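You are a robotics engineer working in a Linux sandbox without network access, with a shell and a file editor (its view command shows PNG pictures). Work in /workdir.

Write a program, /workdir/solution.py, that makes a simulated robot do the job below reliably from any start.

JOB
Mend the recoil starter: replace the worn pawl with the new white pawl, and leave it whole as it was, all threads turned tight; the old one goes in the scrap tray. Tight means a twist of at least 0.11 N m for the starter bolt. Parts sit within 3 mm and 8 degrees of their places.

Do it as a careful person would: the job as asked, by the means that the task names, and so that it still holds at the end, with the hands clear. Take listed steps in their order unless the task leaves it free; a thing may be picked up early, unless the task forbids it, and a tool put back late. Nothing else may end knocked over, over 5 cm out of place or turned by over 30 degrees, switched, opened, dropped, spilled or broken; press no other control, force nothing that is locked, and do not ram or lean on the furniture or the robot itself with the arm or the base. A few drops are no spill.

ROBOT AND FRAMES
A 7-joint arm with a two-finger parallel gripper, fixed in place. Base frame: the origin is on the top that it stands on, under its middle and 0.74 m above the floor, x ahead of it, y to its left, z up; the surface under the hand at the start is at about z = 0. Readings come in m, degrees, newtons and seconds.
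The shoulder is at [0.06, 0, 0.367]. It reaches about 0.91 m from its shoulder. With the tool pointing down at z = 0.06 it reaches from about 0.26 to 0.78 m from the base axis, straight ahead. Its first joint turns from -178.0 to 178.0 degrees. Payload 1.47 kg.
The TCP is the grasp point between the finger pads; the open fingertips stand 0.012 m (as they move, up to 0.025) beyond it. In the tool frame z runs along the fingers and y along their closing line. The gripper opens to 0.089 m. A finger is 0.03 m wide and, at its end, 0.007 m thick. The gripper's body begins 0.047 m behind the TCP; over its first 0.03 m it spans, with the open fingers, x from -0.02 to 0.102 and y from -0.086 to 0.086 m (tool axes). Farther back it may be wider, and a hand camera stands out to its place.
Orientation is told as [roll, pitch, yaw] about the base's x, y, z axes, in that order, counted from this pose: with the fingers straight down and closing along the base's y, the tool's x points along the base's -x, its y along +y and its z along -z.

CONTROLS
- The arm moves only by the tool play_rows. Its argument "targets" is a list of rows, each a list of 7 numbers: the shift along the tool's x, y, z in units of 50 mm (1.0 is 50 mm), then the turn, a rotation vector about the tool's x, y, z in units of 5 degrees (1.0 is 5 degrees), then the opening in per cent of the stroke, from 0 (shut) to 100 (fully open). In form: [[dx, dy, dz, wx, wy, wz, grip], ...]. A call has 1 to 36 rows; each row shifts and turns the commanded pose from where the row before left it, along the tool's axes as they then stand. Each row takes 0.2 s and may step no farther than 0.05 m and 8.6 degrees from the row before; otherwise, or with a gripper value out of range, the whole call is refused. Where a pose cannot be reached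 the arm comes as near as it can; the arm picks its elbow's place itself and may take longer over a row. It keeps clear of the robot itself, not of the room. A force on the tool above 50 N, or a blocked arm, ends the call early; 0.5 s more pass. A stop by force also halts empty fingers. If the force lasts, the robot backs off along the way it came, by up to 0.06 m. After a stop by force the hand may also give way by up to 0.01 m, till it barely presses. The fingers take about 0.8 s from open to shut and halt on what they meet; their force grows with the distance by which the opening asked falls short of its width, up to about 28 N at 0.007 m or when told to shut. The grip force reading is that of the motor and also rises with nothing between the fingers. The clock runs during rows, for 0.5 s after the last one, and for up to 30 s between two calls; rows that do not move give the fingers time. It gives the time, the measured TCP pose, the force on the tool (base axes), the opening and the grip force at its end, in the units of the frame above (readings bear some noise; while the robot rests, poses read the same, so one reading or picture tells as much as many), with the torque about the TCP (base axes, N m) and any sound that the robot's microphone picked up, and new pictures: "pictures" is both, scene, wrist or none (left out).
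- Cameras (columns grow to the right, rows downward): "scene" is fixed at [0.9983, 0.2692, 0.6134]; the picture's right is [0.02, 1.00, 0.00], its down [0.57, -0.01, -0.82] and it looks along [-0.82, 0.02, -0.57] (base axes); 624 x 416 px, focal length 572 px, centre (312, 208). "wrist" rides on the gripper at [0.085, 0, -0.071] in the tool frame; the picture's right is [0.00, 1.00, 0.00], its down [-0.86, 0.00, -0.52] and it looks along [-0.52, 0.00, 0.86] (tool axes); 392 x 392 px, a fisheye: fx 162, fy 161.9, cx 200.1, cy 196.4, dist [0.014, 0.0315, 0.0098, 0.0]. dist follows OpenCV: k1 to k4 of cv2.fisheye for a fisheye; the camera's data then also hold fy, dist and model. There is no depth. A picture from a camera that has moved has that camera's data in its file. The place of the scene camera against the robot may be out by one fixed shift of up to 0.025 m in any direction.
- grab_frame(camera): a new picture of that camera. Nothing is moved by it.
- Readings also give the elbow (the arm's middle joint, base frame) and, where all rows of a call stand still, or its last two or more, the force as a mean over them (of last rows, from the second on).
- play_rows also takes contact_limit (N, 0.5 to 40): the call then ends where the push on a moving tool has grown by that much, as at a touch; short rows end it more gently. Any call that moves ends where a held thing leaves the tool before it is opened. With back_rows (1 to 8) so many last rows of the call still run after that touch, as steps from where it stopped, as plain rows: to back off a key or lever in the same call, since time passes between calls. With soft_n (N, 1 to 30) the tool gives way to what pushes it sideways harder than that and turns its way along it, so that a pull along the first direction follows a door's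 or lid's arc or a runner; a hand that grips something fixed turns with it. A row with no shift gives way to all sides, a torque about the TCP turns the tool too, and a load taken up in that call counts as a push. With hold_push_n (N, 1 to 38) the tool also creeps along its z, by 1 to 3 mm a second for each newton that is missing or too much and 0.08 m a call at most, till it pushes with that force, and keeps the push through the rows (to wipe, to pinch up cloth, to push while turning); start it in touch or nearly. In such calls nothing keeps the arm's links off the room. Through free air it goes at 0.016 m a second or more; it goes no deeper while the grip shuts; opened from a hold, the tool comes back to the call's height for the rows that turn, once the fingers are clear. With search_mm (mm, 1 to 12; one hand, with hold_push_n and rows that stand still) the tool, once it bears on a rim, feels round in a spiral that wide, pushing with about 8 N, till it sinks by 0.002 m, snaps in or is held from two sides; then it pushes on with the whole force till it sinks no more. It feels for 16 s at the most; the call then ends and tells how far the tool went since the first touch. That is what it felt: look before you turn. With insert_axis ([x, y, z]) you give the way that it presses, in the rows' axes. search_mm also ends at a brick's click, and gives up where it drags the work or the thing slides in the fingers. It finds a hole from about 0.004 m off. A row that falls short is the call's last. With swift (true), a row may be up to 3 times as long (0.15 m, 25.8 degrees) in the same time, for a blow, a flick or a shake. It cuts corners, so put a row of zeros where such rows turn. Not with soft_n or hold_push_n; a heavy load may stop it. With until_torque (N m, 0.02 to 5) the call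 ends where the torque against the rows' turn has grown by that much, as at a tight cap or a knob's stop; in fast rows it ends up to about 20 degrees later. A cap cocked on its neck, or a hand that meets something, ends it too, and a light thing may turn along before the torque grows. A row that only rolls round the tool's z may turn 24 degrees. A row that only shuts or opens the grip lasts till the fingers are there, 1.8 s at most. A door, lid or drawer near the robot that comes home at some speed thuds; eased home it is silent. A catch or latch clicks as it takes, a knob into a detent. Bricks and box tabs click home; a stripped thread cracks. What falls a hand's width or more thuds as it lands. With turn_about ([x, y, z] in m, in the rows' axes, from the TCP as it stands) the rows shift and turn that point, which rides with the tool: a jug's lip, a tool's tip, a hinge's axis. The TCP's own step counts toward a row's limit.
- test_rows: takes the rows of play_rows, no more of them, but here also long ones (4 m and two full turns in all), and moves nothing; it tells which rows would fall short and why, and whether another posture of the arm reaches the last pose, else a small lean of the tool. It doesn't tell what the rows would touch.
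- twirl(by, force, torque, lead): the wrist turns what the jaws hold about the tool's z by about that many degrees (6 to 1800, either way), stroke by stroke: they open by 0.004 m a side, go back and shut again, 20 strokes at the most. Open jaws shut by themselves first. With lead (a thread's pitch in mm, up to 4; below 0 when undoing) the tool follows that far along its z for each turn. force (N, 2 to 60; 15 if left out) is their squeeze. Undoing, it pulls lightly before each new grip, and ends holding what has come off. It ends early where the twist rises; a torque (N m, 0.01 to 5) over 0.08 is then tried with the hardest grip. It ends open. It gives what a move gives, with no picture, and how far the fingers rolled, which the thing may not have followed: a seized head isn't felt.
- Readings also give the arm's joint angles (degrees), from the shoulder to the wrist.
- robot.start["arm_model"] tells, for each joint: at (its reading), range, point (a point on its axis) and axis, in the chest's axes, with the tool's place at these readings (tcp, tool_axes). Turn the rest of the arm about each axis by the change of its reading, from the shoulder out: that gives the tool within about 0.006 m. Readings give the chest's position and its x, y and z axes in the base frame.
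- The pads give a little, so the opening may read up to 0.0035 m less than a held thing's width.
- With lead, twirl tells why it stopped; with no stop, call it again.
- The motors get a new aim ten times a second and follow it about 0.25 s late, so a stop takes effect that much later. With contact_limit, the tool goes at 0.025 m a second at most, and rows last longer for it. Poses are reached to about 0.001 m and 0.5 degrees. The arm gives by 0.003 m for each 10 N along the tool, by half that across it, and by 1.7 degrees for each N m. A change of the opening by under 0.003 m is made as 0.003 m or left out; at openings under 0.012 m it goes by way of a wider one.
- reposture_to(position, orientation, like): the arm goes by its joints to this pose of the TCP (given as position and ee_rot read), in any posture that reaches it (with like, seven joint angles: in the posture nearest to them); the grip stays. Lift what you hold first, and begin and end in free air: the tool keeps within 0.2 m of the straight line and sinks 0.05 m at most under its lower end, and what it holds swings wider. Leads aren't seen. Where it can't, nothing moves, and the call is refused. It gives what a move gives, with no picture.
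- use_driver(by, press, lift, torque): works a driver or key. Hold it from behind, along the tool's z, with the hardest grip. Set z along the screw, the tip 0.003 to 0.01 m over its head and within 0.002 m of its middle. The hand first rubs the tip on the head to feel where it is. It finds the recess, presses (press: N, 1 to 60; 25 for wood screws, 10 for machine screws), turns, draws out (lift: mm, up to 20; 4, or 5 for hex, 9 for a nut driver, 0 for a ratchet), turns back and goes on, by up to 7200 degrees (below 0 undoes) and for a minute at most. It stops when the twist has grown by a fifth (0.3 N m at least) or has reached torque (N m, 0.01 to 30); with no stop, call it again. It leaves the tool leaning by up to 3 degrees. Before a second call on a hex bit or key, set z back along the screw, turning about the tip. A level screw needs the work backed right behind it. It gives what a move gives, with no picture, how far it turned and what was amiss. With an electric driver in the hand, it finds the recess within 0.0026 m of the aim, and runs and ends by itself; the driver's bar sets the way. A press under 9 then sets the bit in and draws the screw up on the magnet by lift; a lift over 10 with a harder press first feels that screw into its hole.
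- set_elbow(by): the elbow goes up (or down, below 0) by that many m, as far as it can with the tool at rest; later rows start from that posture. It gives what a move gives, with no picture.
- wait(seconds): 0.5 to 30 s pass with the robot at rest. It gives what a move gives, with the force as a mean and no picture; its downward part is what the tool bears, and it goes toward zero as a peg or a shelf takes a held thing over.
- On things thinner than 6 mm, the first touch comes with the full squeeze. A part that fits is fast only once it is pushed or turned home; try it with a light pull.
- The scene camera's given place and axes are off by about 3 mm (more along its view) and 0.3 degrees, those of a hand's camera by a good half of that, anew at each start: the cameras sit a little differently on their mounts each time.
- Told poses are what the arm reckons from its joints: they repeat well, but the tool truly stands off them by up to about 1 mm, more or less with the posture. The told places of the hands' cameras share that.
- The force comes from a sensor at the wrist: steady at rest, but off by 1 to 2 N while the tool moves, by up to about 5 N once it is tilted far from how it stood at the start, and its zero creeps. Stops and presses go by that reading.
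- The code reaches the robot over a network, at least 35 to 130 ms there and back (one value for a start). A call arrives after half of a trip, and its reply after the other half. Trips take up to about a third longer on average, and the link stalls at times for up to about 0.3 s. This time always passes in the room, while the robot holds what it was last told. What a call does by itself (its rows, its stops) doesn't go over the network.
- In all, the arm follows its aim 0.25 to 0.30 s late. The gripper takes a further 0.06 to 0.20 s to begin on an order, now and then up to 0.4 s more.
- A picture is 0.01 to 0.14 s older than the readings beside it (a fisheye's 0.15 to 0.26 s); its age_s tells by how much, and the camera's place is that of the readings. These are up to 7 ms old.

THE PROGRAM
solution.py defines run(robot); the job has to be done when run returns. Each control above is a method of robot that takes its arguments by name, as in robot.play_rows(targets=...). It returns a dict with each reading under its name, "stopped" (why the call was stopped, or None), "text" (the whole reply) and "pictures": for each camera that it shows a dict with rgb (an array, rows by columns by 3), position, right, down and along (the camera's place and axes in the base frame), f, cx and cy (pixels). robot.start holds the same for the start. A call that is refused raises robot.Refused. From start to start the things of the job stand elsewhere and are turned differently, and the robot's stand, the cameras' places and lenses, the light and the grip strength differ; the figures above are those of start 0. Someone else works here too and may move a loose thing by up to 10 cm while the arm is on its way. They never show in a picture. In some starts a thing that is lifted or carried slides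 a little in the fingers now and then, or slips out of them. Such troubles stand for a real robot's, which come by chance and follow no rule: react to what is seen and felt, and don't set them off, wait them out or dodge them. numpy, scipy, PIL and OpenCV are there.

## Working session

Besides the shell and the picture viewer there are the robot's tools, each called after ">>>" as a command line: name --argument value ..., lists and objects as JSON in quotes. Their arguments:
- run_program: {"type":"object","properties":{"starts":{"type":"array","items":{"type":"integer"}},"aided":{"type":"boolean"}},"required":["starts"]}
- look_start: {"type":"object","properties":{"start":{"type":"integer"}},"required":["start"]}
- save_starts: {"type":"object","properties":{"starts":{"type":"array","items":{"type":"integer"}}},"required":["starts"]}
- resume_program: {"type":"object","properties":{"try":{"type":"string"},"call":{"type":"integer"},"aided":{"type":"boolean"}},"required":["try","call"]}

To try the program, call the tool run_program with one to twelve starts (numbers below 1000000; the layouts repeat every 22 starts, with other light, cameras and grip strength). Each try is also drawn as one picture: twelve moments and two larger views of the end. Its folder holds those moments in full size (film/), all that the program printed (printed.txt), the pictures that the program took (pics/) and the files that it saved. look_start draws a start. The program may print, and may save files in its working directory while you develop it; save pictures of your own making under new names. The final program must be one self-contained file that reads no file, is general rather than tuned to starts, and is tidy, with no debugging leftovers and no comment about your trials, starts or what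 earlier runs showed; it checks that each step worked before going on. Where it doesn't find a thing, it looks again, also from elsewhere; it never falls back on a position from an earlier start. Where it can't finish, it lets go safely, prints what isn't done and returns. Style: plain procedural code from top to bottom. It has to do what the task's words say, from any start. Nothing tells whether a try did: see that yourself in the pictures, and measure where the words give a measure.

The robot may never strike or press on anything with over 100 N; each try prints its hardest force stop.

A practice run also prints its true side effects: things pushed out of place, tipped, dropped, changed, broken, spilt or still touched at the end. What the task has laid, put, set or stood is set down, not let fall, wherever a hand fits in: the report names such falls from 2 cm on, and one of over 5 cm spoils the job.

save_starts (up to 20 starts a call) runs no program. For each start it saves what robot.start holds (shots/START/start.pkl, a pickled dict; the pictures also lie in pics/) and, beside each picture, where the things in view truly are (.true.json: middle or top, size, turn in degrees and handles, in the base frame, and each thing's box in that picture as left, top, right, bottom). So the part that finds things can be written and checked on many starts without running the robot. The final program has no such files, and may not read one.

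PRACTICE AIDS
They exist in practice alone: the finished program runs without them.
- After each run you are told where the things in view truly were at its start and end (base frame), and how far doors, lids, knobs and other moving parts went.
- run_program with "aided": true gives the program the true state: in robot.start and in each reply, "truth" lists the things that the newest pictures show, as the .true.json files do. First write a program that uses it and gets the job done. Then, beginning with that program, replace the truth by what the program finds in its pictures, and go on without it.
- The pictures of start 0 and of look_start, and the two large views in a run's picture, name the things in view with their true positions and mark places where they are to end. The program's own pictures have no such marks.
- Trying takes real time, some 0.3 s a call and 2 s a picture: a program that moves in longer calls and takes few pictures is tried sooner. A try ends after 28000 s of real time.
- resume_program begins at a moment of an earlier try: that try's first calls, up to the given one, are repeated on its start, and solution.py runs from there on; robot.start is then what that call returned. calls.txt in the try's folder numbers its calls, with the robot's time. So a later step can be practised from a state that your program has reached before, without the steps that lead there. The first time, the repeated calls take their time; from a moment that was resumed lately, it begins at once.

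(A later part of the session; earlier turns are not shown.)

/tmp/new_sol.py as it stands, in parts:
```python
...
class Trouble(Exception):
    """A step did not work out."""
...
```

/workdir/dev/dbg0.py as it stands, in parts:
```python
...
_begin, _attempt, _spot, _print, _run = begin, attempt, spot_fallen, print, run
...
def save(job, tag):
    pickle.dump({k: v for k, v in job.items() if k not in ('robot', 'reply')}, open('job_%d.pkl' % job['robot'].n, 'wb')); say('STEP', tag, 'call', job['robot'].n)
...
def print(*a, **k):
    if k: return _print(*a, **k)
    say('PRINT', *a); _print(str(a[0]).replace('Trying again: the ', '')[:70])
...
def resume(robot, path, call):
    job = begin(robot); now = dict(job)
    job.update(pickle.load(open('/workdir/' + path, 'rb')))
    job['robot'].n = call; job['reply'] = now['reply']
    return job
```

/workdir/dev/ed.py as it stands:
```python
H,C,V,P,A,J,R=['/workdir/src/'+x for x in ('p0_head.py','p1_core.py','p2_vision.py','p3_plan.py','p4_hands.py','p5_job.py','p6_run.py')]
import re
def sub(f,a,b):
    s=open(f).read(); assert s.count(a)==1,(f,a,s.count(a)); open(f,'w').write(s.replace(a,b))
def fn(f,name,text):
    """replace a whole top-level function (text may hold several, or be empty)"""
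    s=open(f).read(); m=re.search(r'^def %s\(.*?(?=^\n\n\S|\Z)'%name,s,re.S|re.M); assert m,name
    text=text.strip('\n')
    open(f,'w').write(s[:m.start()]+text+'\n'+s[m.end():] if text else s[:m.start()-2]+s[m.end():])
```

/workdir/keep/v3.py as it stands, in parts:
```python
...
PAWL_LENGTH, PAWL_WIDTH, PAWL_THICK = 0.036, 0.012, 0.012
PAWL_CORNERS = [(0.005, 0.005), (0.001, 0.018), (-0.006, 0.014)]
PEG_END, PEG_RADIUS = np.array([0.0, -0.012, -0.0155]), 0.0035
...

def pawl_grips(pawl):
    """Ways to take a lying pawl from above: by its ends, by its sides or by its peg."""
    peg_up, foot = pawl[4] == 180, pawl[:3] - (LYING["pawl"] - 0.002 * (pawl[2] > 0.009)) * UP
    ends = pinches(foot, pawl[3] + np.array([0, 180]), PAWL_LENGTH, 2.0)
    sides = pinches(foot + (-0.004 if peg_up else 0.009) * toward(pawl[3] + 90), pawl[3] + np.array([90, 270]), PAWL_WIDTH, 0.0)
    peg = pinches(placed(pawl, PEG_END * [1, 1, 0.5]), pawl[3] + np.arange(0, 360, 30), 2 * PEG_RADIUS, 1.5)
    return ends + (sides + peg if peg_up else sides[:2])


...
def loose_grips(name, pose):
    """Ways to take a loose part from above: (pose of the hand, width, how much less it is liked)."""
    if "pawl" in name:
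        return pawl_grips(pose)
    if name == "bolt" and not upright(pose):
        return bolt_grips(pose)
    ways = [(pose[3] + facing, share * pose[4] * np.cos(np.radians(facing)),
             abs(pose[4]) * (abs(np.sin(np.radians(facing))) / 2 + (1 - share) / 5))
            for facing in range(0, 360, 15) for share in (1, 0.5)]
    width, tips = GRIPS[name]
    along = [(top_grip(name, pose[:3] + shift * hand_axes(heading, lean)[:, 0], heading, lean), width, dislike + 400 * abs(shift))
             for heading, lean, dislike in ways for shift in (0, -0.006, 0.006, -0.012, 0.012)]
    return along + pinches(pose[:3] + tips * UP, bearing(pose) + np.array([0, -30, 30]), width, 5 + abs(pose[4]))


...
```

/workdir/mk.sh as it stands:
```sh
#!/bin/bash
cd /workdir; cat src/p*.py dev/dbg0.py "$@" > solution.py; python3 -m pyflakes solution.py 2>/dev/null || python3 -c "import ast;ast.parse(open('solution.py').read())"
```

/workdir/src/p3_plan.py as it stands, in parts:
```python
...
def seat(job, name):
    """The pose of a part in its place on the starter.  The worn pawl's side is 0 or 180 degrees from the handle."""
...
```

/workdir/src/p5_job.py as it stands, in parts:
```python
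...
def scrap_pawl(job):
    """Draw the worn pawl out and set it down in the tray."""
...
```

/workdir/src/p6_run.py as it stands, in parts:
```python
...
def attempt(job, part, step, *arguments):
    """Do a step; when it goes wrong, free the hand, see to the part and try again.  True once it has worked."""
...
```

```bash
cd /workdir && sed -n '120,204p' runs/057_start108/calls.txt | awk '{printf "%s:%s:%s  ", $1,$2,substr($4,1,4)}'; cd runs/057_start108; python3 -c "
from PIL import Image, ImageDraw
n=[168,170,172,186,188,190,203,211,213,215,224,226]
W=392
im=Image.new('RGB',(W*4,W*3))
for i,k in enumerate(n):
    a=Image.open('pics/%03d_wrist.png'%k).convert('RGB'); ImageDraw.Draw(a).text((5,5),str(k),fill=(255,255,0)); im.paste(a,((i%4)*W,(i//4)*W))
im.save('/tmp/m108.png')
"; cd /workdir; echo; grep -h -A1 "shut_on pawl .* 0.0360" runs/*/log.txt | grep -o " w 0\.[0-9]*" | awk '{printf "%.4f\n", int($2*2000)/2000}' | sort | uniq -c
```

```text
120:246.0:play  121:250.2:play  122:251.7:play  123:254.3:play  124:255.6:play  125:260.6:play  126:262.6:play  127:265.3:play  128:266.5:play  129:270.8:play  130:273.0:play  131:273.8:play  132:275.1:play  133:279.3:play  134:280.9:play  135:281.9:play  136:283.6:play  137:285.7:play  138:285.8:grab  139:287.7:play  140:287.8:grab  141:289.7:play  142:289.8:grab  143:311.2:play  144:315.3:play  145:318.7:play  146:321.8:play  147:323.0:play  148:324.2:play  149:326.7:play  150:330.7:play  151:332.0:play  152:333.2:play  153:336.5:play  154:336.6:grab  155:338.5:play  156:338.6:grab  157:340.7:play  158:340.8:grab  159:357.8:play  160:365.8:play  161:367.6:play  162:371.4:play  163:373.0:set_  164:378.8:play  165:379.6:play  166:380.9:play  167:382.1:play  168:388.8:play  169:388.9:grab  170:391.1:play  171:393.9:play  172:395.1:play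  173:398.2:play  174:399.8:play  175:402.3:play  176:402.4:grab  177:404.3:play  178:404.4:grab  179:406.3:play  180:406.4:grab  181:427.9:play  182:429.9:play  183:431.6:play  184:434.6:play  185:435.9:play  186:437.1:play  187:438.9:play  188:439.0:grab  189:441.4:play  190:441.5:grab  191:443.8:play  192:444.9:play  193:445.0:grab  194:447.4:play  195:449.2:play  196:450.4:play  197:453.8:play  198:454.8:play  199:456.0:play  200:457.3:play  201:461.9:play  202:462.0:grab  203:465.1:play  204:466.9:play  
      1 0.0000
     64 0.0355
    196 0.0360
```

View /tmp/m108.png

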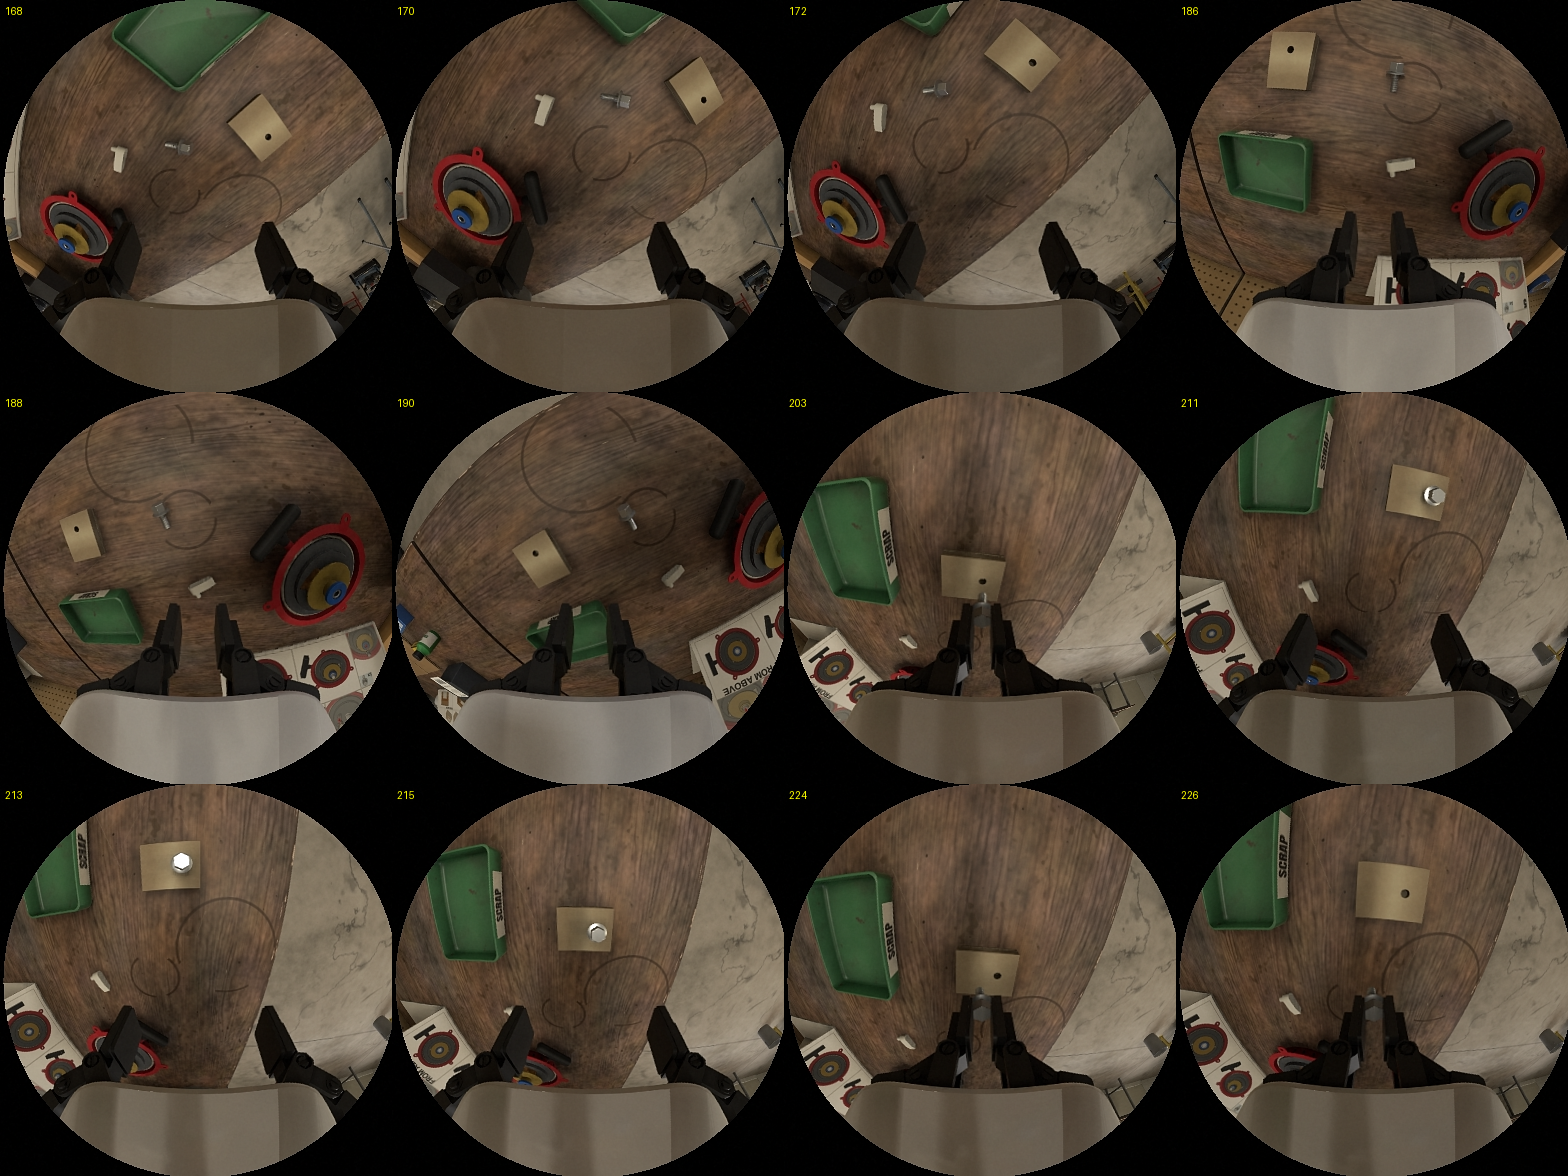

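```bash
cd /workdir && cat > solution.py <<'E'
def run(robot):
    s = robot.start
    print({k: s.get(k) for k in ('time', 'position', 'ee_rot', 'width', 'contact_force', 'stopped')})
    r = robot.grab_frame(camera='wrist')
    for t in r.get('truth') or []:
        if 'bolt' in t['name']: print(t)
E
cat src/p3*.py | sed -n 1,400p
```

```text
# ---------------------------------------------------------------- keeping clear

def edge_points(corners, spacing):
    """Points along the top outline of a convex piece."""
    hull = cv2.convexHull(np.float32(corners[:, :2]))[:, 0]
    hull = np.vstack([hull, hull[:1]])
    way = np.r_[0, np.cumsum(np.linalg.norm(np.diff(hull, axis=0), axis=1))]
    at = np.linspace(0, way[-1], int(way[-1] / spacing) + 4)
    return np.c_[np.interp(at, way, hull[:, 0]), np.interp(at, way, hull[:, 1]), np.full(len(at), corners[:, 2].max())]


def seat(job, name):
    """The pose of a part in its place on the starter.  The worn pawl's side is 0 or 180 degrees from the handle."""
    starter = job["things"]["starter"]
    if name in SEATS:
        return raised(starter, SEATS[name])
    reel = starter + [0, 0, 0, job["side"] + 180 * (name == "good pawl"), 0]
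    return np.r_[placed(reel, [PEG_OUT, -PEG_END[1], REEL_TOP + PAWL_THICK / 2]), reel[3:]]


def obstacles(job, without=()):
    """Points on all that the hand must not touch."""
    extras = {"starter": [box(0.013, 0.042, 0.03) + [HANDLE_OUT, 0, 0], disc(0.06, 0.026), disc(0.04, REEL_TOP),
                          disc(0.0105, SEATS["plate"]), disc(0.007, POST_TOP)],
              "block": [box(0.013, 0.016, BLOCK_TOP)], "plate": [disc(HUB_WIDTH / 2, 0.013)]}
    points, things = [job["fixed"]], dict(job["things"])
    things.update({name: seat(job, name) for name in job["seated"] if "starter" in things})
    for name, pose in things.items():
        if name not in without:
            points += [edge_points(placed(pose, piece), 0.006) for piece in shape_of(name)[0] + extras.get(name, [])]
    return np.vstack(points)


def clearance(job, poses, width, without=()):
    """For each pose, how far the hand and its load are from anything else."""
    tip, half = tip_reach(width), width / 2
    boxes = [((-FINGER_HALF, 0, tip - 0.02), (FINGER_HALF, half + 0.008, tip)),
             ((-FINGER_HALF, 0, tip - 0.05), (FINGER_HALF, half + 0.018, tip - 0.016)),
             ((-0.02, 0, -0.05), (0.02, half + 0.042, tip - 0.04)),
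             ((-0.025, 0, -0.1), (0.03, 0.086, -0.047)),
             ((0, 0, -0.15), (0.105, 0.035, -0.047)),
             ((-0.045, 0, -0.3), (0.05, 0.06, -0.09))]
    if job["held"]:
        load = np.vstack(shape_of(job["held"][0])[0]) @ job["held"][2].T + job["held"][1]
        load[:, 1] = abs(load[:, 1])
        boxes.append((load.min(0) * [1, 0, 1], load.max(0)))
    low, high = np.array(boxes).transpose(1, 0, 2)
    points, gaps = obstacles(job, without), []
    for pose in np.atleast_2d(poses):
        axes = hand_axes(*pose[3:])
        own = (points - pose[:3]) @ axes
        own[:, 1] = abs(own[:, 1])
        own = own[(abs(own[:, 0]) < 0.16) & (own[:, 1] < 0.14), None]
        outside = np.maximum(low - own, own - high)
        gap = np.linalg.norm(np.maximum(outside, 0), axis=-1) + np.minimum(outside.max(-1), 0)
        gap[:, 3:6] -= 0.008
        bench = pose[2] + np.minimum(low[3:6] * axes[2], high[3:6] * axes[2]).sum(1).min()
        gaps.append(min(gap.min(initial=0.05), bench - 0.006))
    return np.array(gaps)


def easiest(job, plans, width, without=(), extra=0.0):
    """Index of the plan (one pose or several) that is best in reach and clearest.  The elbow needs room to wander."""
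    plans = np.array(plans).reshape(len(plans), -1, 5)
    _, cost, wrists, elbows = postures(job, plans.reshape(-1, 5))
    cost = cost.reshape(plans.shape[:2]).sum(1) + extra
    best, least = None, np.inf
    for index in np.argsort(cost):
        if cost[index] >= least:
            break
        wrist, elbow = (np.linalg.norm(joints.reshape(len(plans), -1, 1, 3)[index] - job["fixed"], axis=-1).min()
                        for joints in (wrists, elbows))
        gap = min(clearance(job, plans[index], np.broadcast_to(width, len(plans))[index], without).min(), wrist - 0.08)
        total = (cost[index] + 6 * max(1 - gap / 0.012, 0) ** 2 + 8000 * max(0.0015 - gap, 0)
                 + 20 * max(0.14 - wrist, 0) + 60 * max(0.27 - elbow, 0))
        if total < least:
            best, least = index, total
    if best is None:
        raise Trouble("a place is out of reach")
    return best


def eased(pose):
    """The pose, drawn back from the near or the far end of the arm's reach."""
    return pose + np.r_[(np.clip(stretch(pose), 0.24, 0.68) - stretch(pose)) * toward(bearing(pose)), 0, 0]


def righted(pose):
    """Where a leaning hand can come upright."""
    return eased(pose) * [1, 1, 1, 1, 0] if abs(pose[4]) > 3 else pose


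def cross(job, pose):
    """Up, across at the lowest clear height, and down to the pose.  The hand goes across upright if it can."""
    start, ways = pose_now(job), []
    for z in np.arange(np.clip(max(start[2], pose[2]), 0.04, 0.16), 0.37, 0.01):
        way = [np.r_[end[:2], max(z, end[2]), end[3:]] for end in (start, righted(start), righted(pose), pose)]
        wanted = np.isfinite(postures(job, way[1:3])[1]) & (abs(wrap(pose[3] - start[3])) > 15)
        way = [station for station, kept in zip(way, (True, *wanted, True)) if kept]
        path = [step for a, b in zip(way, way[1:]) for step in leg(a, b, 0.02, 8)]
        ways.append((clearance(job, path, job["width"]).min(), way))
        if ways[-1][0] > 0.01:
            break
    way = [start] + max(ways, key=lambda way: way[0])[1]
    way.append(np.r_[pose[:2], np.clip(OVER_ALL, pose[2], way[-1][2]), pose[3:]])
    corners = [b for a, b in zip(way, way[1:]) if abs(b - a).max() > 0.001 for _ in range(2)]
    stopped = go(job, *corners, way[-1], rest=1)
    if not stopped and way[-1][2] > pose[2]:
        stopped = go(job, pose, step=WARY, contact_limit=8)
    if stopped:
        raise Trouble("the arm was stopped on its way: " + stopped)
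    square_up(job)
    job["no force"] = job["no force"] + job["force"]
    if np.linalg.norm(job["place"] - pose[:3]) > 0.004:
        raise Trouble("a place is out of reach")


def unwind(job, pose):
    """Joints one and three may wind up against each other.  Undo that near a pose, where the upper arm is nearly upright."""
    way, facing = bearing(pose), np.clip(wrap(pose[3] - bearing(pose)), -90, 90)
    poses = np.array([np.r_[at_height(SHOULDER + out * toward(way + aside), 0.18), way + aside + facing, 0]
                      for aside in (0, -20, 20, -40, 40) for out in np.arange(0.3, 0.5, 0.01)])
    angles = np.nan_to_num(postures(job, poses)[0])
    best = easiest(job, poses, STROKE, extra=abs(angles[:, 1] - 4) / 4 + abs(angles[:, 2]) / 30 + abs(wrap(bearing(poses) - way)) / 40
                   + 200 * (0.05 - clearance(job, poses, STROKE)))
    try:
        cross(job, poses[best])
    except Trouble:
        if job["place"][2] < 0.13:
            raise
    reposture(job, poses[best], angles[best])


def travel(job, pose):
    """Go to a pose.  Unwind the arm first if it needs that, and again if it winds up on the way; with a load, only where it is folded."""
    def wound_up():
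        angles = job["reply"]["joint angles"]
        return abs(angles[2]) > 80 and "leaflet" in job and (angles[3] > 165 or not job["held"])

    if wound_up():
        unwind(job, pose)
    cross(job, pose)
    if wound_up():
        unwind(job, pose)
        cross(job, pose)


def free_places(job, radius, spacing):
    """Places on the bare bench with that much room around them."""
    room = ndimage.distance_transform_edt(job["bare"]) * MAP_CELL
    stride = round(spacing / MAP_CELL)
    places = job["grid"][::stride, ::stride][room[::stride, ::stride] > radius]
    gaps = np.linalg.norm(places[:, None, :2] - obstacles(job)[:, :2], axis=-1).min(1)
    return places[gaps > radius]


def edge_risk(job, places):
    """How much less a place is liked because a part dropped there might go over the edge of the bench."""
    return 50 * np.maximum(0.13 - on_grid(job["grid"], job["inland"], places), 0)


def stances(place, leans=(0,)):
    """Headings all round, with leans, for working at a place."""
    return [(bearing(place) + heading, lean) for lean in leans for heading in range(-150, 151, 15)]


# ---------------------------------------------------------------- looking

def viewpoint(job, place, heading=None, height=0.17):
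    """The pose of the hand that holds the camera straight above a place."""
    heading = pose_now(job)[3] - bearing(job["aim"]) + bearing(place) if heading is None else heading
    poses = np.array([pose_for(at_height(place, height + more), CAMERA, *stance)
                      for more in (0, 0.04, 0.1) for stance in stances(place, (0, -15, -30, 15))])
    extra = abs(wrap(poses[:, 3] - heading)) / 120 + abs(poses[:, 4]) / 25 + 20 * poses[:, 2]
    return poses[easiest(job, poses, job["width"], extra=extra)]


def look_down_on(job, place, heading=None, height=0.17):
    travel(job, viewpoint(job, place, heading, height))
    return hand_picture(job)


def in_reach(job, place):
    """Whether a place is on the bench and the hand camera can get above it."""
    try:
        return on_grid(job["grid"], job["bench"], place)[0] and clearance(job, viewpoint(job, place), job["width"])[0] > 0.005
    except Trouble:
        return False


def other_part(job, name, pose):
    """Whether a small part that might be taken for this one is known to be there."""
    others = [seat(job, other) for other in job["seated"] if "pawl" in other and other != name]
    others += [place for other, place in job["things"].items() if other in LYING and other != name]
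    return name in LYING and any(np.linalg.norm(pose[:2] - other[:2]) < 0.014 for other in others)


def on_bench(job, name, found):
    """The marks that lie on the bench and not within another thing."""
    def possible(pose):
        around = pose[:3] + disc(abs(shape_of(name)[0][0][:, :2]).max() + 0.03, 0)
        taken = any(cv2.pointPolygonTest(cv2.convexHull(np.float32(placed(place, shape_of(other)[0][0])[:, :2])),
                                         tuple(pose[:2]), True) > -0.002
                    for other, place in job["things"].items() if other in ("starter", "tray", "block") and other != name)
        bench = on_grid(job["grid"], job["bench"], np.vstack([pose[:3], around]))
        return bench[0] and bench.mean() > 0.3 and not taken and not other_part(job, name, pose)
    return [mark for mark in found if possible(mark[1])]


def recognise(job, name, pictures, middle, half):
    """The pose of a thing on the bench near `middle`, or None."""
    found = on_bench(job, name, marks(pictures, name, middle, half, LYING.get(name, 0)))
    pose, share = best_fit(pictures, name, [mark for mark in found[:4] if mark[0] > SURE[name][0]])
    return pose if share > SURE[name][1] else None


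def look_for(job, name, lead, heading):
    """Look down on the place of a lead, then on the thing itself if it lies off to one side.  Gives its pose or None."""
    pose = None
    for _ in range(3):
        picture = look_down_on(job, lead, heading, {"starter": 0.21, "tray": 0.24}.get(name, 0.17))
        pose = recognise(job, name, [picture], lead, 0.14)
        if pose is None:
            break
        job["things"][name] = pose
        if np.linalg.norm(pose[:2] - lead[:2]) < 0.02:
            break
        lead = pose
    return pose


def find(job, name, heading=None, look=look_for):
    """Look at a thing from above: where it last was, else wherever something like it shows."""
    leads = [job["things"][name]] if name in job["things"] else []
    for aside in (0, 60, -60, None):
        for index, lead in enumerate(leads):
            if all(np.linalg.norm(lead[:2] - other[:2]) > 0.04 for other in leads[:index]) and in_reach(job, lead):
                pose = look(job, name, lead, heading)
                if pose is not None:
                    return pose
        if aside is None:
            raise Trouble(f"the {name} is not to be seen")
        views = job["survey"]
        if leads or aside:
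            views = [high_pictures(job, facing)[0] for facing in aside + wound(job) * np.array([45, -45])]
            heading = bearing(job["middle"]) - 1.5 * aside
        found = [on_bench(job, name, marks(pictures, name, job["middle"], 0.55, LYING.get(name, 0)))[:2]
                 for pictures in (views, [scene_picture(job)])]
        leads = [pose for _, pose in sorted(found[0] + found[1], key=lambda mark: -mark[0])]


def hover(job, name, pose_by):
    """Go to a pose that hangs on where a thing is, and look again from there.  Gives the thing's pose."""
    for doubt in (0.95, 0.8, 0.65, 0.5):
        old = job["things"][name]
        travel(job, pose_by())
        picture = hand_picture(job)
        guess = np.r_[old[:3], starter_turn([picture], old), 0] if name == "starter" else old
        pose, share = fit_shape([picture], name, guess, FREE[name] + (2,) * (name == "starter"))
        seen = share > doubt * SURE[name][1]
        pose = pose if seen else find(job, name)
        pose[3] = old[3] + wrap(pose[3] - old[3], 180 if name == "block" and job["bolt stands"] else ALIKE[name])
        job["things"][name] = pose
        if seen and np.linalg.norm(pose[:2] - old[:2]) < 0.004:
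            return pose
    raise Trouble(f"the {name} is not where it seems to be")


def look_around(job, name, spot, heading=None):
    """The pose of a part near a spot, at any height and however tipped, from three views; or None."""
    for _ in range(3):
        job["view turn"] += 40
        places = [spot[:3] + 0.045 * toward(job["view turn"] + angle) for angle in (0, 120, 240)]
        pictures = [look_down_on(job, place, heading, 0.2) for place in places if in_reach(job, place)]
        pose, share = spot_fallen(job, name, pictures, spot) if len(pictures) > 1 else (None, 0)
        if share < 0.62 * SURE[name][1]:
            break
        if np.linalg.norm(pose[:2] - spot[:2]) < 0.045 and share > job["strictness"] * SURE[name][1]:
            job["things"][name], job["strictness"] = pose, 0.8
            return pose
        spot = pose
    return None


def locate(job, name):
    """Find a part that got away: near where it was, on the starter, in the tray, farther around, or anywhere."""
    things = job["things"]
    last = job["last seen"][name] = things.pop(name, job["last seen"].get(name, things["starter"]))
    for spot in [last, things["starter"], things["tray"], *(last[:3] + 0.16 * toward(np.arange(0.0, 360.0, 60)))]:
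        if look_around(job, name, spot) is not None:
            return things[name]
    try:
        return find(job, name, look=look_around)
    except Trouble:
        job["strictness"] -= 0.06
        raise


def spot_fallen(job, name, pictures, middle):
    """The likeliest pose of a fallen part near `middle`, and its share."""
    found = [mark for z in np.arange(0, 0.07, 0.015) for mark in marks(pictures, name, middle, 0.13, z + LYING.get(name, 0))
             if on_grid(job["grid"], job["bench"], mark[1])[0] and not other_part(job, name, mark[1])]
    found.sort(key=lambda mark: -mark[0])
    found = [mark for index, mark in enumerate(found)
             if sum(np.linalg.norm(mark[1][:2] - other[1][:2]) < 0.015 for other in found[:index]) < 2]
    fits = [best_fit(pictures, name, [mark], fallen=True) for mark in found[:14]]
    fits = [(pose, share) for pose, share in fits if pose[2] > LYING.get(name, 0) - 0.004
            and not other_part(job, name, pose) and (name != "bolt" or 0 <= pose[4] < 125)]
    return max(fits, key=lambda fit: fit[1], default=(None, 0.0))


def high_pictures(job, facing, shifts=((0, 0),)):
    """Hand pictures from high above the work."""
    middle = job["middle"]
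    place = SHOULDER + toward(bearing(middle)) * np.clip(stretch(middle), 0.35, 0.55)
    pictures = []
    for shift in shifts:
        travel(job, np.r_[place[:2] + shift, SURVEY_HEIGHT, bearing(middle) + facing, 0])
        pictures.append(hand_picture(job))
    return pictures


def wound(job):
    """To which side the wrist is wound: 1 or -1."""
    return 1 if wrap(pose_now(job)[3] - bearing(job["aim"])) > 0 else -1


def first_look(job):
    """The rough middle of the work: between the starter and the tray."""
    go(job, np.r_[job["aim"][:2], max(job["aim"][2], SURVEY_HEIGHT), pose_now(job)[3], 0], rest=2)
    if abs(wrap(pose_now(job)[3] - bearing(job["aim"]))) > 150:
        spin(job, -70 * np.sign(job["reply"]["joint angles"][6]), pace=10.0)   # only the joint tells which way the wrist is wound
    square_up(job)
    for facing in (90, 0, -90, None):
        pictures = [scene_picture(job), hand_picture(job)]
        best = [max([mark for picture in pictures for mark in marks([picture], name, SHOULDER, 0.75)],
                    key=lambda mark: mark[0], default=(0, None)) for name in ("starter", "tray")]
        if best[0][0] > SURE["starter"][0]:
            near = best[1][0] > SURE["tray"][0] and np.linalg.norm(best[1][1][:2] - best[0][1][:2]) < 0.55
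            return (best[0][1] + best[int(near)][1])[:3] / 2
        if facing is not None:
            travel(job, np.r_[job["aim"], bearing(job["aim"]) + facing, 0])
    raise Trouble("the starter is not to be seen")


def learn_mount(job):
    """Learn how the hand camera truly sits, from four views of the starter that have to agree."""
    for _ in range(3):
        starter, views = job["things"]["starter"], []
        place = SHOULDER + toward(bearing(starter)) * max(stretch(starter), 0.24)
        side = wound(job)
        for facing, z in ((120, 0.15), (40, 0.1), (-40, 0.15), (-120, 0.1)):
            travel(job, np.r_[place[:2], z, bearing(starter) + side * facing, 0])
            views.append(hand_picture(job))
        starter = best_fit(views[-2:], "starter", marks(views[-2:], "starter", starter, 0.14)[:1])[0]
        if starter is None:
            break
        job["things"]["starter"] = starter
        starter, share = fit_shape(views, "starter", np.r_[starter, np.zeros(6)], (0, 1, 3, *range(5, 11)))
        if share > 0.7:
            job["things"]["starter"], job["mount"] = starter[:5], starter[5:]
            return
    raise Trouble("the views of the starter do not agree")


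def survey(job):
    """Find the things, the free bench and the leaflet."""
    job["middle"] = first_look(job)
    pictures, high, side = [], np.zeros((0, 3)), wound(job)
    for facing in (45, -45, -120, 120, 0):
        pictures += high_pictures(job, side * facing, ((0, 0), (0.05, 0), (0, 0.05)))
        high = np.vstack([high, high_points(pictures[-3:])])
        starter, share = best_fit(pictures[-1:], "starter", marks(pictures[-3:], "starter", job["middle"], 0.4)[:1])
        face, back = leaflet_face(high, starter) if share > 0.3 else ([], None)
        if facing != 45 and len(face) > 40:
            break
    if len(face) < 12:
        raise Trouble("the starter and its leaflet are not to be seen")
    job["grid"] = level_grid(at_height(job["middle"], 0), 0.65, MAP_CELL)
    job["bare"] = bare_bench(pictures, job["grid"], starter)
    board, job["leaflet"] = leaning_board(face, back, job["grid"], job["bare"])
    job["fixed"] = np.vstack([job["fixed"], board])
    top = cv2.fillConvexPoly(np.uint8(job["bare"]), cv2.convexHull(np.int32(np.argwhere(job["bare"].T))), 1) > 0
    in_front = job["grid"] @ job["leaflet"][:3] + job["leaflet"][3] < 0
    stand = np.all((job["grid"] > STAND.min(0))[..., :2] & (job["grid"] < STAND.max(0))[..., :2], -1)
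    job["bench"] = ((top | ~mosaic(pictures, job["grid"])[1]) & in_front | ndimage.binary_fill_holes(job["bare"])) & ~stand
    job["inland"] = ndimage.distance_transform_edt(top) * MAP_CELL
    job["things"]["starter"] = starter
    learn_mount(job)
    job["survey"] = [remounted(picture, job["mount"]) for picture in pictures]
    for name in ("tray", "block"):
        pose = recognise(job, name, job["survey"], job["middle"], 0.55)
        job["things"][name] = find(job, name) if pose is None else pose
```

>>> resume_program --try "057_start108" --call 171 --aided true

```text
start 108: the program ran to its end; ended at 394 s after 1 calls; force stops 1, the hardest at 50 N; side effects: none; picture: runs/060_start108/film.png
truly, at the start (base frame, m): recoil starter middle [0.283, 0.202, 0.031], turned -34.0 degrees; white pawl middle [0.246, 0.213, 0.032], turned 146.0 degrees; white pawl middle [0.667, 0.177, 0.011], turned -110.0 degrees; guide plate middle [0.276, 0.207, 0.051], turned -34.0 degrees; brake washer middle [0.276, 0.207, 0.059], turned -34.0 degrees; starter bolt middle [0.276, 0.207, 0.057], turned -34.0 degrees; worn pawl middle [0.307, 0.2, 0.032], turned -34.0 degrees; scrap top [0.627, 0.297, 0.004], turned 8.0 degrees; pawl block middle [0.617, 0.154, 0.008], turned 8.0 degrees
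truly, at the end (base frame, m): recoil starter middle [0.283, 0.202, 0.031], turned -33.0 degrees; white pawl middle [0.449, 0.235, 0.006], turned -151.0 degrees; guide plate middle [0.277, 0.207, 0.051], turned -33.0 degrees; starter bolt middle [0.623, 0.129, 0.022], turned 165.0 degrees; scrap top [0.627, 0.297, 0.004], turned 8.0 degrees; pawl block middle [0.621, 0.142, 0.008], turned 9.0 degrees; scrap tray middle [0.627, 0.297, 0.015], turned 8.0 degrees; stabilizer bottle middle [1.025, 0.233, 0.04], turned 8.0 degrees
{'time': 393.9, 'position': [0.6261, 0.1434, 0.0621], 'ee_rot': [0.1, -5.8, -164.2], 'width': 0.0, 'contact_force': [0.8, 0.1, 0.2], 'stopped': 'stopped in row 11: the force on the tool passed its limit at 50 N (the readings are from after the stop); the commanded pose is now the measured one'}
{'name': 'starter bolt', 'centre': [0.623, 0.129, 0.022], 'size': [0.021, 0.021, 0.034], 'yaw': 165.0, 'tilt': 6, 'foot_top_z': [0.004, 0.041]}
```

```bash
cd /workdir && for w in 0.0360 0.0120 0.0070; do echo "worn $w"; grep -h -A1 "shut_on worn pawl .* $w" runs/*/log.txt | grep -o " w 0\.[0-9]*" | awk '{printf "%.4f\n", int($2*2000)/2000}' | sort | uniq -c; done; for w in 0.0120 0.0070; do echo "pawl $w"; grep -h -A1 "shut_on pawl .* $w" runs/*/log.txt | grep -o " w 0\.[0-9]*" | awk '{printf "%.4f\n", int($2*2000)/2000}' | sort | uniq -c; done; grep -n "worn" src/p2_vision.py; grep -n "def shape_of" -A40 src/p2_vision.py
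```

```text
worn 0.0360
      1 0.0345
      1 0.0355
worn 0.0120
    104 0.0115
      2 0.0120
worn 0.0070
pawl 0.0120
      5 0.0000
      4 0.0115
     82 0.0120
    147 0.0125
pawl 0.0070
      1 0.0000
     28 0.0065
98:def shape_of(name):
99-    """The convex pieces and the holes that make up what is seen of a thing."""
100-    if name == "starter":
101-        lugs = [LUG_CIRCLE * toward(angle) for angle in LUG_ANGLES]
102-        ears = [np.vstack([disc(LUG_RADIUS, RIM_TOP, at=k * lug) for k in (0.8, 1)]) for lug in lugs]
103-        holes = [disc(RIM_INNER, RIM_TOP)] + [disc(LUG_HOLE, RIM_TOP, at=lug) for lug in lugs]
104-        return [disc(RIM_OUTER, RIM_TOP)] + ears, holes
105-    if "pawl" in name:
106-        faces = (-PAWL_THICK / 2, PAWL_THICK / 2)
107-        body = [disc(PAWL_WIDTH / 2, *faces, at=PEG_END), slab(PAWL_CORNERS, *faces)]
108-        peg = [disc(PEG_RADIUS, 0, PEG_END[2] + 0.002, at=PEG_END), disc(0.002, PEG_END[2], at=PEG_END)]
109-        return [np.vstack(body), np.vstack(peg)], []
110-    return {"tray": ([np.vstack([disc(0.01, 0.004, 0.03, at=corner) for corner in box(0.06, 0.04, 0)])], []),
111-            "block": ([box(0.026, 0.032, 0, BLOCK_TOP)], [disc(0.004, BLOCK_TOP, at=BLOCK_HOLE)]),
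112-            "washer": ([disc(WASHER_WIDTH / 2, 0, WASHER_THICK)], []),
113-            "plate": ([disc(PLATE_RADIUS, 0.001, 0.003)], []),
114-            "bolt": ([disc(0.0077, 0, BOLT_HEAD), disc(BOLT_FLANGE / 2, 0, 0.002),
115-                      disc(BOLT_THICK / 2, 0, -BOLT_SHANK)], [])}[name]
116-
117-
118-def thing_axes(pose):
119-    return turn("ZY", [pose[3], -pose[4]])
120-
121-
122-def placed(pose, points):
123-    return pose[:3] + np.asarray(points) @ thing_axes(pose).T
124-
125-
126-def upright(pose):
127-    return abs(wrap(pose[4])) < 40
128-
129-
130-def silhouette(picture, name, pose):
131-    """Points on a thing's outline, in its own frame, and the pixel normals that lead off it.
132-
133-    The block's sides may look like its top or like the bench, so only its far edges count.
134-    A lying bolt mirrors the ground in its sides, so only the top of its head and of its shank count.
135-    """
136-    (pieces, holes), rims = shape_of(name), []
137-    if name == "bolt" and not upright(pose):
138-        pieces = [box(0, 0.005, 0.001, BOLT_HEAD) + [0.007, 0, 0], box(0, 0.0023, 0.004, -BOLT_SHANK) + [0.003, 0, 0]]
```

```bash
cd /workdir && python3 - <<'E'
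exec(open('/workdir/dev/ed.py').read())
sub(H, "PAWL_CORNERS = [", "WORN_LENGTH = 0.034                                      # a worn tip makes a pawl feel shorter\nPAWL_CORNERS = [")
sub(A, "def pawl_grips(pawl):", "def pawl_grips(pawl, length):")
sub(A, "np.array([0, 180]), PAWL_LENGTH, 2.0)", "np.array([0, 180]), length, 2.0)")
sub(A, "return pawl_grips(pose)", "return pawl_grips(pose, WORN_LENGTH if name == \"worn pawl\" else PAWL_LENGTH)")
E
grep -n "pawl_grips" src/*.py dev/smoke.py; cat src/p*.py > solution.py; diff solution.py keep/v3.py; ./ck; python3 -c "
import solution as s, numpy as np
for n in ('pawl','worn pawl'):
    g=s.loose_grips(n,np.array([.4,.1,.006,20,90.])); print(n,len(g),sorted({x[1] for x in g}))"
```

```text
src/p4_hands.py:165:def pawl_grips(pawl, length):
src/p4_hands.py:187:        return pawl_grips(pose, WORN_LENGTH if name == "worn pawl" else PAWL_LENGTH)
48d47
< WORN_LENGTH = 0.034                                      # a worn tip makes a pawl feel shorter
1302c1301
< def pawl_grips(pawl, length):
---
> def pawl_grips(pawl):
1305c1304
<     ends = pinches(foot, pawl[3] + np.array([0, 180]), length, 2.0)
---
>     ends = pinches(foot, pawl[3] + np.array([0, 180]), PAWL_LENGTH, 2.0)
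1324c1323
<         return pawl_grips(pose, WORN_LENGTH if name == "worn pawl" else PAWL_LENGTH)
---
>         return pawl_grips(pose)
unused []
[ 0.66602533  0.13316673  0.         -4.81166371  0.        ] [0.61359999 0.03219772 0.099      3.32860803 0.        ] 155
[(array([ 0.682, -0.01 ,  0.   ]), np.float64(74.0789253414494))] 0.22374320030212402
[ 6.72986021e-01 -7.30604241e-03  2.51200000e-02  3.44125655e+02
  0.00000000e+00]
[ 6.82000000e-01 -1.00000000e-02  2.60000000e-02  3.44078925e+02
  0.00000000e+00]
0.028353214263916016
[ 4.82279031e-01  1.50034374e-01  2.47285714e-02  1.98536791e+01
 -2.64845620e-19]
smoke ok
pawl 22 [0.012, 0.036]
worn pawl 22 [0.012, 0.034]
```

```bash
cd /workdir && grep STEP runs/058_start108/log.txt; sed -n '231,241p' runs/057_start108/calls.txt | tr '\n' ' '; N=$(grep "STEP scrap_pawl" runs/058_start108/log.txt | awk '{print $NF}'); cat > dev/e108.py <<E
def _run(robot):
    job = resume(robot, 'runs/058_start108/job_$N.pkl', 240)
    fresh = _begin(robot)
    for k in ('aim', 'aim_axes', 'place', 'axes', 'width', 'opening'): job[k] = fresh[k]
    job['seated'].discard('worn pawl'); job['things']['worn pawl'] = seat(job, 'worn pawl')
    state = [0]
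    def again(job):
        state[0] += 1
        if state[0] == 1: raise Trouble('slipped')
        scrap_pawl(job)
    print(attempt(job, 'worn pawl', again))
E
./mk.sh dev/e108.py
```

```text
STEP survey call 0
STEP lay_pawl_ready call 33
STEP stand_bolt call 68
STEP take_off washer call 129
STEP take_off plate call 142
STEP tell_worn call 153
STEP scrap_pawl call 157
STEP fit_pawl call 172
STEP cover_pawls call 249
STEP put_back washer call 274
STEP insert_bolt call 293
STEP tighten_bolt call 306
STEP free_hand call 372
231 521.7 s grab_frame 232 525.4 s play_rows 233 526.6 s play_rows 234 527.8 s play_rows 235 529.6 s play_rows 236 530.6 s play_rows 237 533.6 s play_rows 238 535.3 s play_rows 239 537.8 s play_rows 240 537.9 s grab_frame 241 539.8 s play_rows 
```

>>> resume_program --try "057_start108" --call 240 --aided true

```text
start 108: the program ran to its end; ended at 3027 s after 1077 calls; force stops 1, the hardest at 50 N; side effects: st worn was dropped, not set down; picture: runs/061_start108/film.png
truly, at the start (base frame, m): recoil starter middle [0.283, 0.202, 0.031], turned -34.0 degrees; white pawl middle [0.246, 0.213, 0.032], turned 146.0 degrees; white pawl middle [0.667, 0.177, 0.011], turned -110.0 degrees; guide plate middle [0.276, 0.207, 0.051], turned -34.0 degrees; brake washer middle [0.276, 0.207, 0.059], turned -34.0 degrees; starter bolt middle [0.276, 0.207, 0.057], turned -34.0 degrees; worn pawl middle [0.307, 0.2, 0.032], turned -34.0 degrees; scrap top [0.627, 0.297, 0.004], turned 8.0 degrees; pawl block middle [0.617, 0.154, 0.008], turned 8.0 degrees
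truly, at the end (base frame, m): recoil starter middle [0.284, 0.202, 0.031], turned -33.0 degrees; white pawl middle [0.246, 0.212, 0.032], turned 147.0 degrees; white pawl middle [0.449, 0.235, 0.006], turned -151.0 degrees; guide plate middle [0.437, 0.34, 0.007], turned -48.0 degrees; brake washer middle [0.373, 0.307, 0.003], turned -45.0 degrees; starter bolt middle [0.623, 0.128, 0.022], turned 165.0 degrees; worn pawl middle [0.815, 0.422, 0.005], turned -179.0 degrees; scrap top [0.627, 0.297, 0.004], turned 8.0 degrees; scrap tray middle [0.627, 0.297, 0.015], turned 8.0 degrees; pawl block middle [0.62, 0.14, 0.008], turned 11.0 degrees; starter leaflet middle [0.186, 0.461, 0.133], turned 12.0 degrees
Trying again: slipped
worn pawl is not to be seen
worn pawl is not to be seen
worn pawl is not to be seen
worn pawl is not to be seen
worn pawl is not to be seen
worn pawl is not in the fingers
worn pawl is not to be seen
worn pawl is not to be seen
worn pawl is not to be seen
False
```

```bash
cd /workdir; grep -n "PRINT" runs/061_start108/log.txt | head -4; awk '/shut_on worn/{f=1} f{print; n++} n>48{exit}' runs/061_start108/log.txt | cut -c1-230
```

```text
2:PRINT Trying again: slipped
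123:PRINT Trying again: the worn pawl is not to be seen
283:PRINT Trying again: the worn pawl is not to be seen
389:PRINT Trying again: the worn pawl is not to be seen
#882 shut_on worn pawl [ 0.6182  0.2525  0.0222 98.2851  0.    ] 0.0340
    #883 set_opening 2080.9 [0.6163, 0.2646, 0.0431] [98.3  0. ] err [-0.1  0.2  0.2] F [-0.2, 0.0, 0.1] M -0.02 w 0.0 q [40, 54, -18, 88, 22, 41, -86] 
PRINT Trying again: the worn pawl is not in the fingers
#883 free_hand
    #884 set_opening 2082.4 [0.6163, 0.2646, 0.0431] [98.3  0. ] err [-0.1  0.2  0.2] F [-0.3, 0.2, 0.1] M -0.02 w 0.0081 q [40, 54, -18, 88, 22, 41, -86] 
    #885 play[8] 2085.5 [0.6169, 0.264, 0.1033] [98.3  0. ] err [ 0.4 -0.4  0.3] F [-0.2, 0.3, -0.1] M -0.03 w 0.0081 q [41, 47, -19, 90, 19, 47, -84] 
#885 gather worn pawl
    #886 set_opening 2087.1 [0.6167, 0.2642, 0.103] [98.3  0. ] err [ 0.2 -0.2 -0. ] F [-0.1, 0.1, -0.1] M -0.03 w 0.0888 q [41, 47, -19, 90, 19, 47, -84] 
#886 locate worn pawl
    #887 play 2089.4 [0.6682, 0.1979, 0.129] [100.4   0. ] err [ 0.2  0.1 -0. ] F [-0.3, 0.1, 0.1] M -0.03 w 0.0888 q [33, 49, -20, 82, 19, 53, -93] 
    #889 play 2091.4 [0.5939, 0.185, 0.1288] [102.4   0. ] err [-0.3  0.1 -0.2] F [-0.1, 0.0, 0.0] M -0.03 w 0.0888 q [39, 36, -22, 105, 19, 43, -96] 
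    #891 play 2093.4 [0.634, 0.1238, 0.1288] [95.2 -0. ] err [ 0.2  0.2 -0.2] F [-0.1, 0.2, 0.1] M -0.03 w 0.0888 q [32, 40, -23, 99, 20, 46, -96] 
#892 spot_fallen worn pawl . [ 0.6182  0.2525  0.0222 98.2851  0.    ]
    T worn pawl [0.815, 0.422, 0.005] -179.0 90 [-0.002, 0.013]
   = spot_fallen ([  0.6207   0.2487   0.0049 288.1684 180.    ], 0.2915)
    #893 play 2103.2 [0.3305, 0.1795, 0.1291] [123.2  -0. ] err [0.  0.1 0.1] F [-0.1, 0.3, 0.0] M -0.03 w 0.0888 q [53, -2, -20, 159, -2, 23, -88] 
    #895 play 2105.0 [0.2963, 0.1342, 0.1292] [137.6  -0. ] err [-0.3  0.5  0.2] F [-0.2, 0.2, -0.3] M -0.03 w 0.0888 q [51, -12, -26, 169, -14, 22, -98] 
REPOSTURE [ 51. -12. -26. 169. -14.  22. -98.] [  37.  -11.   -9.  169.   -5.   22. -105.] None dev xy 1 z 0..1
    #898 play 2108.2 [0.3759, 0.1226, 0.1289] [140.3   0. ] err [-0.  -0.3 -0.1] F [-0.3, 0.2, 0.1] M -0.03 w 0.0888 q [35, 1, -14, 156, 0, 23, -119] 
#899 spot_fallen worn pawl . [  0.2761   0.2062   0.0003 326.6015   0.    ]
    T worn pawl [0.815, 0.422, 0.005] -179.0 90 [-0.002, 0.013]
   = spot_fallen ([  0.3204   0.156    0.0404 125.541    0.    ], 0.1523)
    #900 play 2119.2 [0.6789, 0.2957, 0.1291] [151.7  -0. ] err [-0.1  0.4  0.1] F [-0.3, -0.2, 0.4] M -0.03 w 0.0888 q [29, 57, -6, 63, 6, 60, -129] 
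    #902 play 2121.2 [0.674, 0.2092, 0.1288] [145.3   0. ] err [-0.1 -0.1 -0.2] F [-0.1, 0.0, 0.0] M -0.03 w 0.0888 q [24, 49, -7, 79, 7, 53, -130] 
    #904 play 2123.0 [0.7273, 0.2324, 0.1287] [130.9   0. ] err [-0.   0.  -0.3] F [-0.2, -0.1, 0.0] M -0.03 w 0.0888 q [23, 65, -8, 50, 9, 66, -115] 
#905 spot_fallen worn pawl . [0.6267 0.2966 0.     8.2638 0.    ]
    T worn pawl [0.815, 0.422, 0.005] -179.0 90 [-0.002, 0.013]
   = spot_fallen ([  0.6132   0.2513   0.0214 278.5565 180.    ], 0.4193)
    #906 play 2131.2 [0.6284, 0.2043, 0.129] [132.6   0. ] err [0.  0.2 0. ] F [0.0, 0.1, 0.1] M -0.03 w 0.0888 q [29, 40, -11, 94, 9, 46, -119] 
    #908 play 2133.2 [0.6704, 0.1373, 0.1292] [125.3  -0. ] err [ 0.3 -0.3  0.2] F [-0.1, 0.1, 0.1] M -0.03 w 0.0888 q [22, 44, -12, 87, 11, 50, -119] 
    #910 play 2135.2 [0.7029, 0.2157, 0.1287] [130.5   0. ] err [ 0.   0.1 -0.3] F [-0.1, 0.1, -0.1] M -0.03 w 0.0888 q [25, 56, -11, 67, 10, 59, -117] 
#911 spot_fallen worn pawl . [  0.6132   0.2513   0.0214 278.5565 180.    ]
    T worn pawl [0.815, 0.422, 0.005] -179.0 90 [-0.002, 0.013]
   = spot_fallen ([  0.6071   0.2509   0.0231 278.6067 180.    ], 0.3178)
    #912 play 2143.4 [0.6191, 0.1706, 0.1283] [130.   0.] err [-0.3  0.2 -0.6] F [-0.2, 0.1, 0.2] M -0.03 w 0.0888 q [27, 37, -11, 100, 10, 44, -119] 
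    #914 play 2145.4 [0.691, 0.1533, 0.1288] [125.9   0. ] err [-0.3  0.1 -0.2] F [-0.2, 0.0, 0.1] M -0.03 w 0.0888 q [22, 49, -12, 79, 12, 53, -119] 
    #916 play 2147.4 [0.6727, 0.2328, 0.1288] [133.   0.] err [-0.1 -0.2 -0.2] F [-0.2, 0.0, 0.3] M -0.03 w 0.0888 q [27, 50, -10, 76, 9, 54, -117] 
#917 spot_fallen worn pawl . [  0.6071   0.2509   0.0231 278.6067 180.    ]
    T worn pawl [0.815, 0.422, 0.005] -179.0 90 [-0.002, 0.013]
   = spot_fallen ([  0.5615   0.2704   0.0118 197.1781 180.    ], 0.3486)
    #918 play 2156.7 [0.7372, 0.131, 0.1291] [77.1 -0. ] err [0.5 0.3 0.1] F [-0.2, 0.1, 0.1] M -0.03 w 0.0888 q [22, 60, -20, 60, 20, 63, -75] 
    #920 play 2158.7 [0.7234, 0.2127, 0.1293] [67.7  0. ] err [-0.1 -0.1  0.3] F [0.0, 0.0, 0.0] M -0.04 w 0.0888 q [28, 62, -20, 56, 20, 64, -58] 
#921 spot_fallen worn pawl . [0.7782 0.2525 0.0222]
    T worn pawl [0.815, 0.422, 0.005] -179.0 90 [-0.002, 0.013]
   = spot_fallen ([  0.6906   0.2993   0.0087 197.4262 180.    ], 0.0841)
    #922 play 2163.3 [0.6816, 0.2656, 0.1288] [73.2  0. ] err [ 0.1  0.2 -0.2] F [0.0, -0.3, 0.1] M -0.03 w 0.0888 q [36, 57, -21, 67, 21, 60, -60] 
    #924 play 2165.9 [0.7025, 0.3641, 0.1093] [62. 15.] err [-0.2  0.3 -0.1] F [-0.3, -0.3, 0.0] M -0.04 w 0.0888 q [36, 63, -15, 61, 29, 47, -50] 
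    #926 play 2168.5 [0.6193, 0.3298, 0.1292] [64.3 -0. ] err [ 0.2 -0.   0.2] F [-0.1, -0.1, 0.1] M -0.03 w 0.0888 q [46, 51, -23, 78, 22, 55, -45] 
#927 spot_fallen worn pawl . [0.6982 0.3911 0.0222]
```

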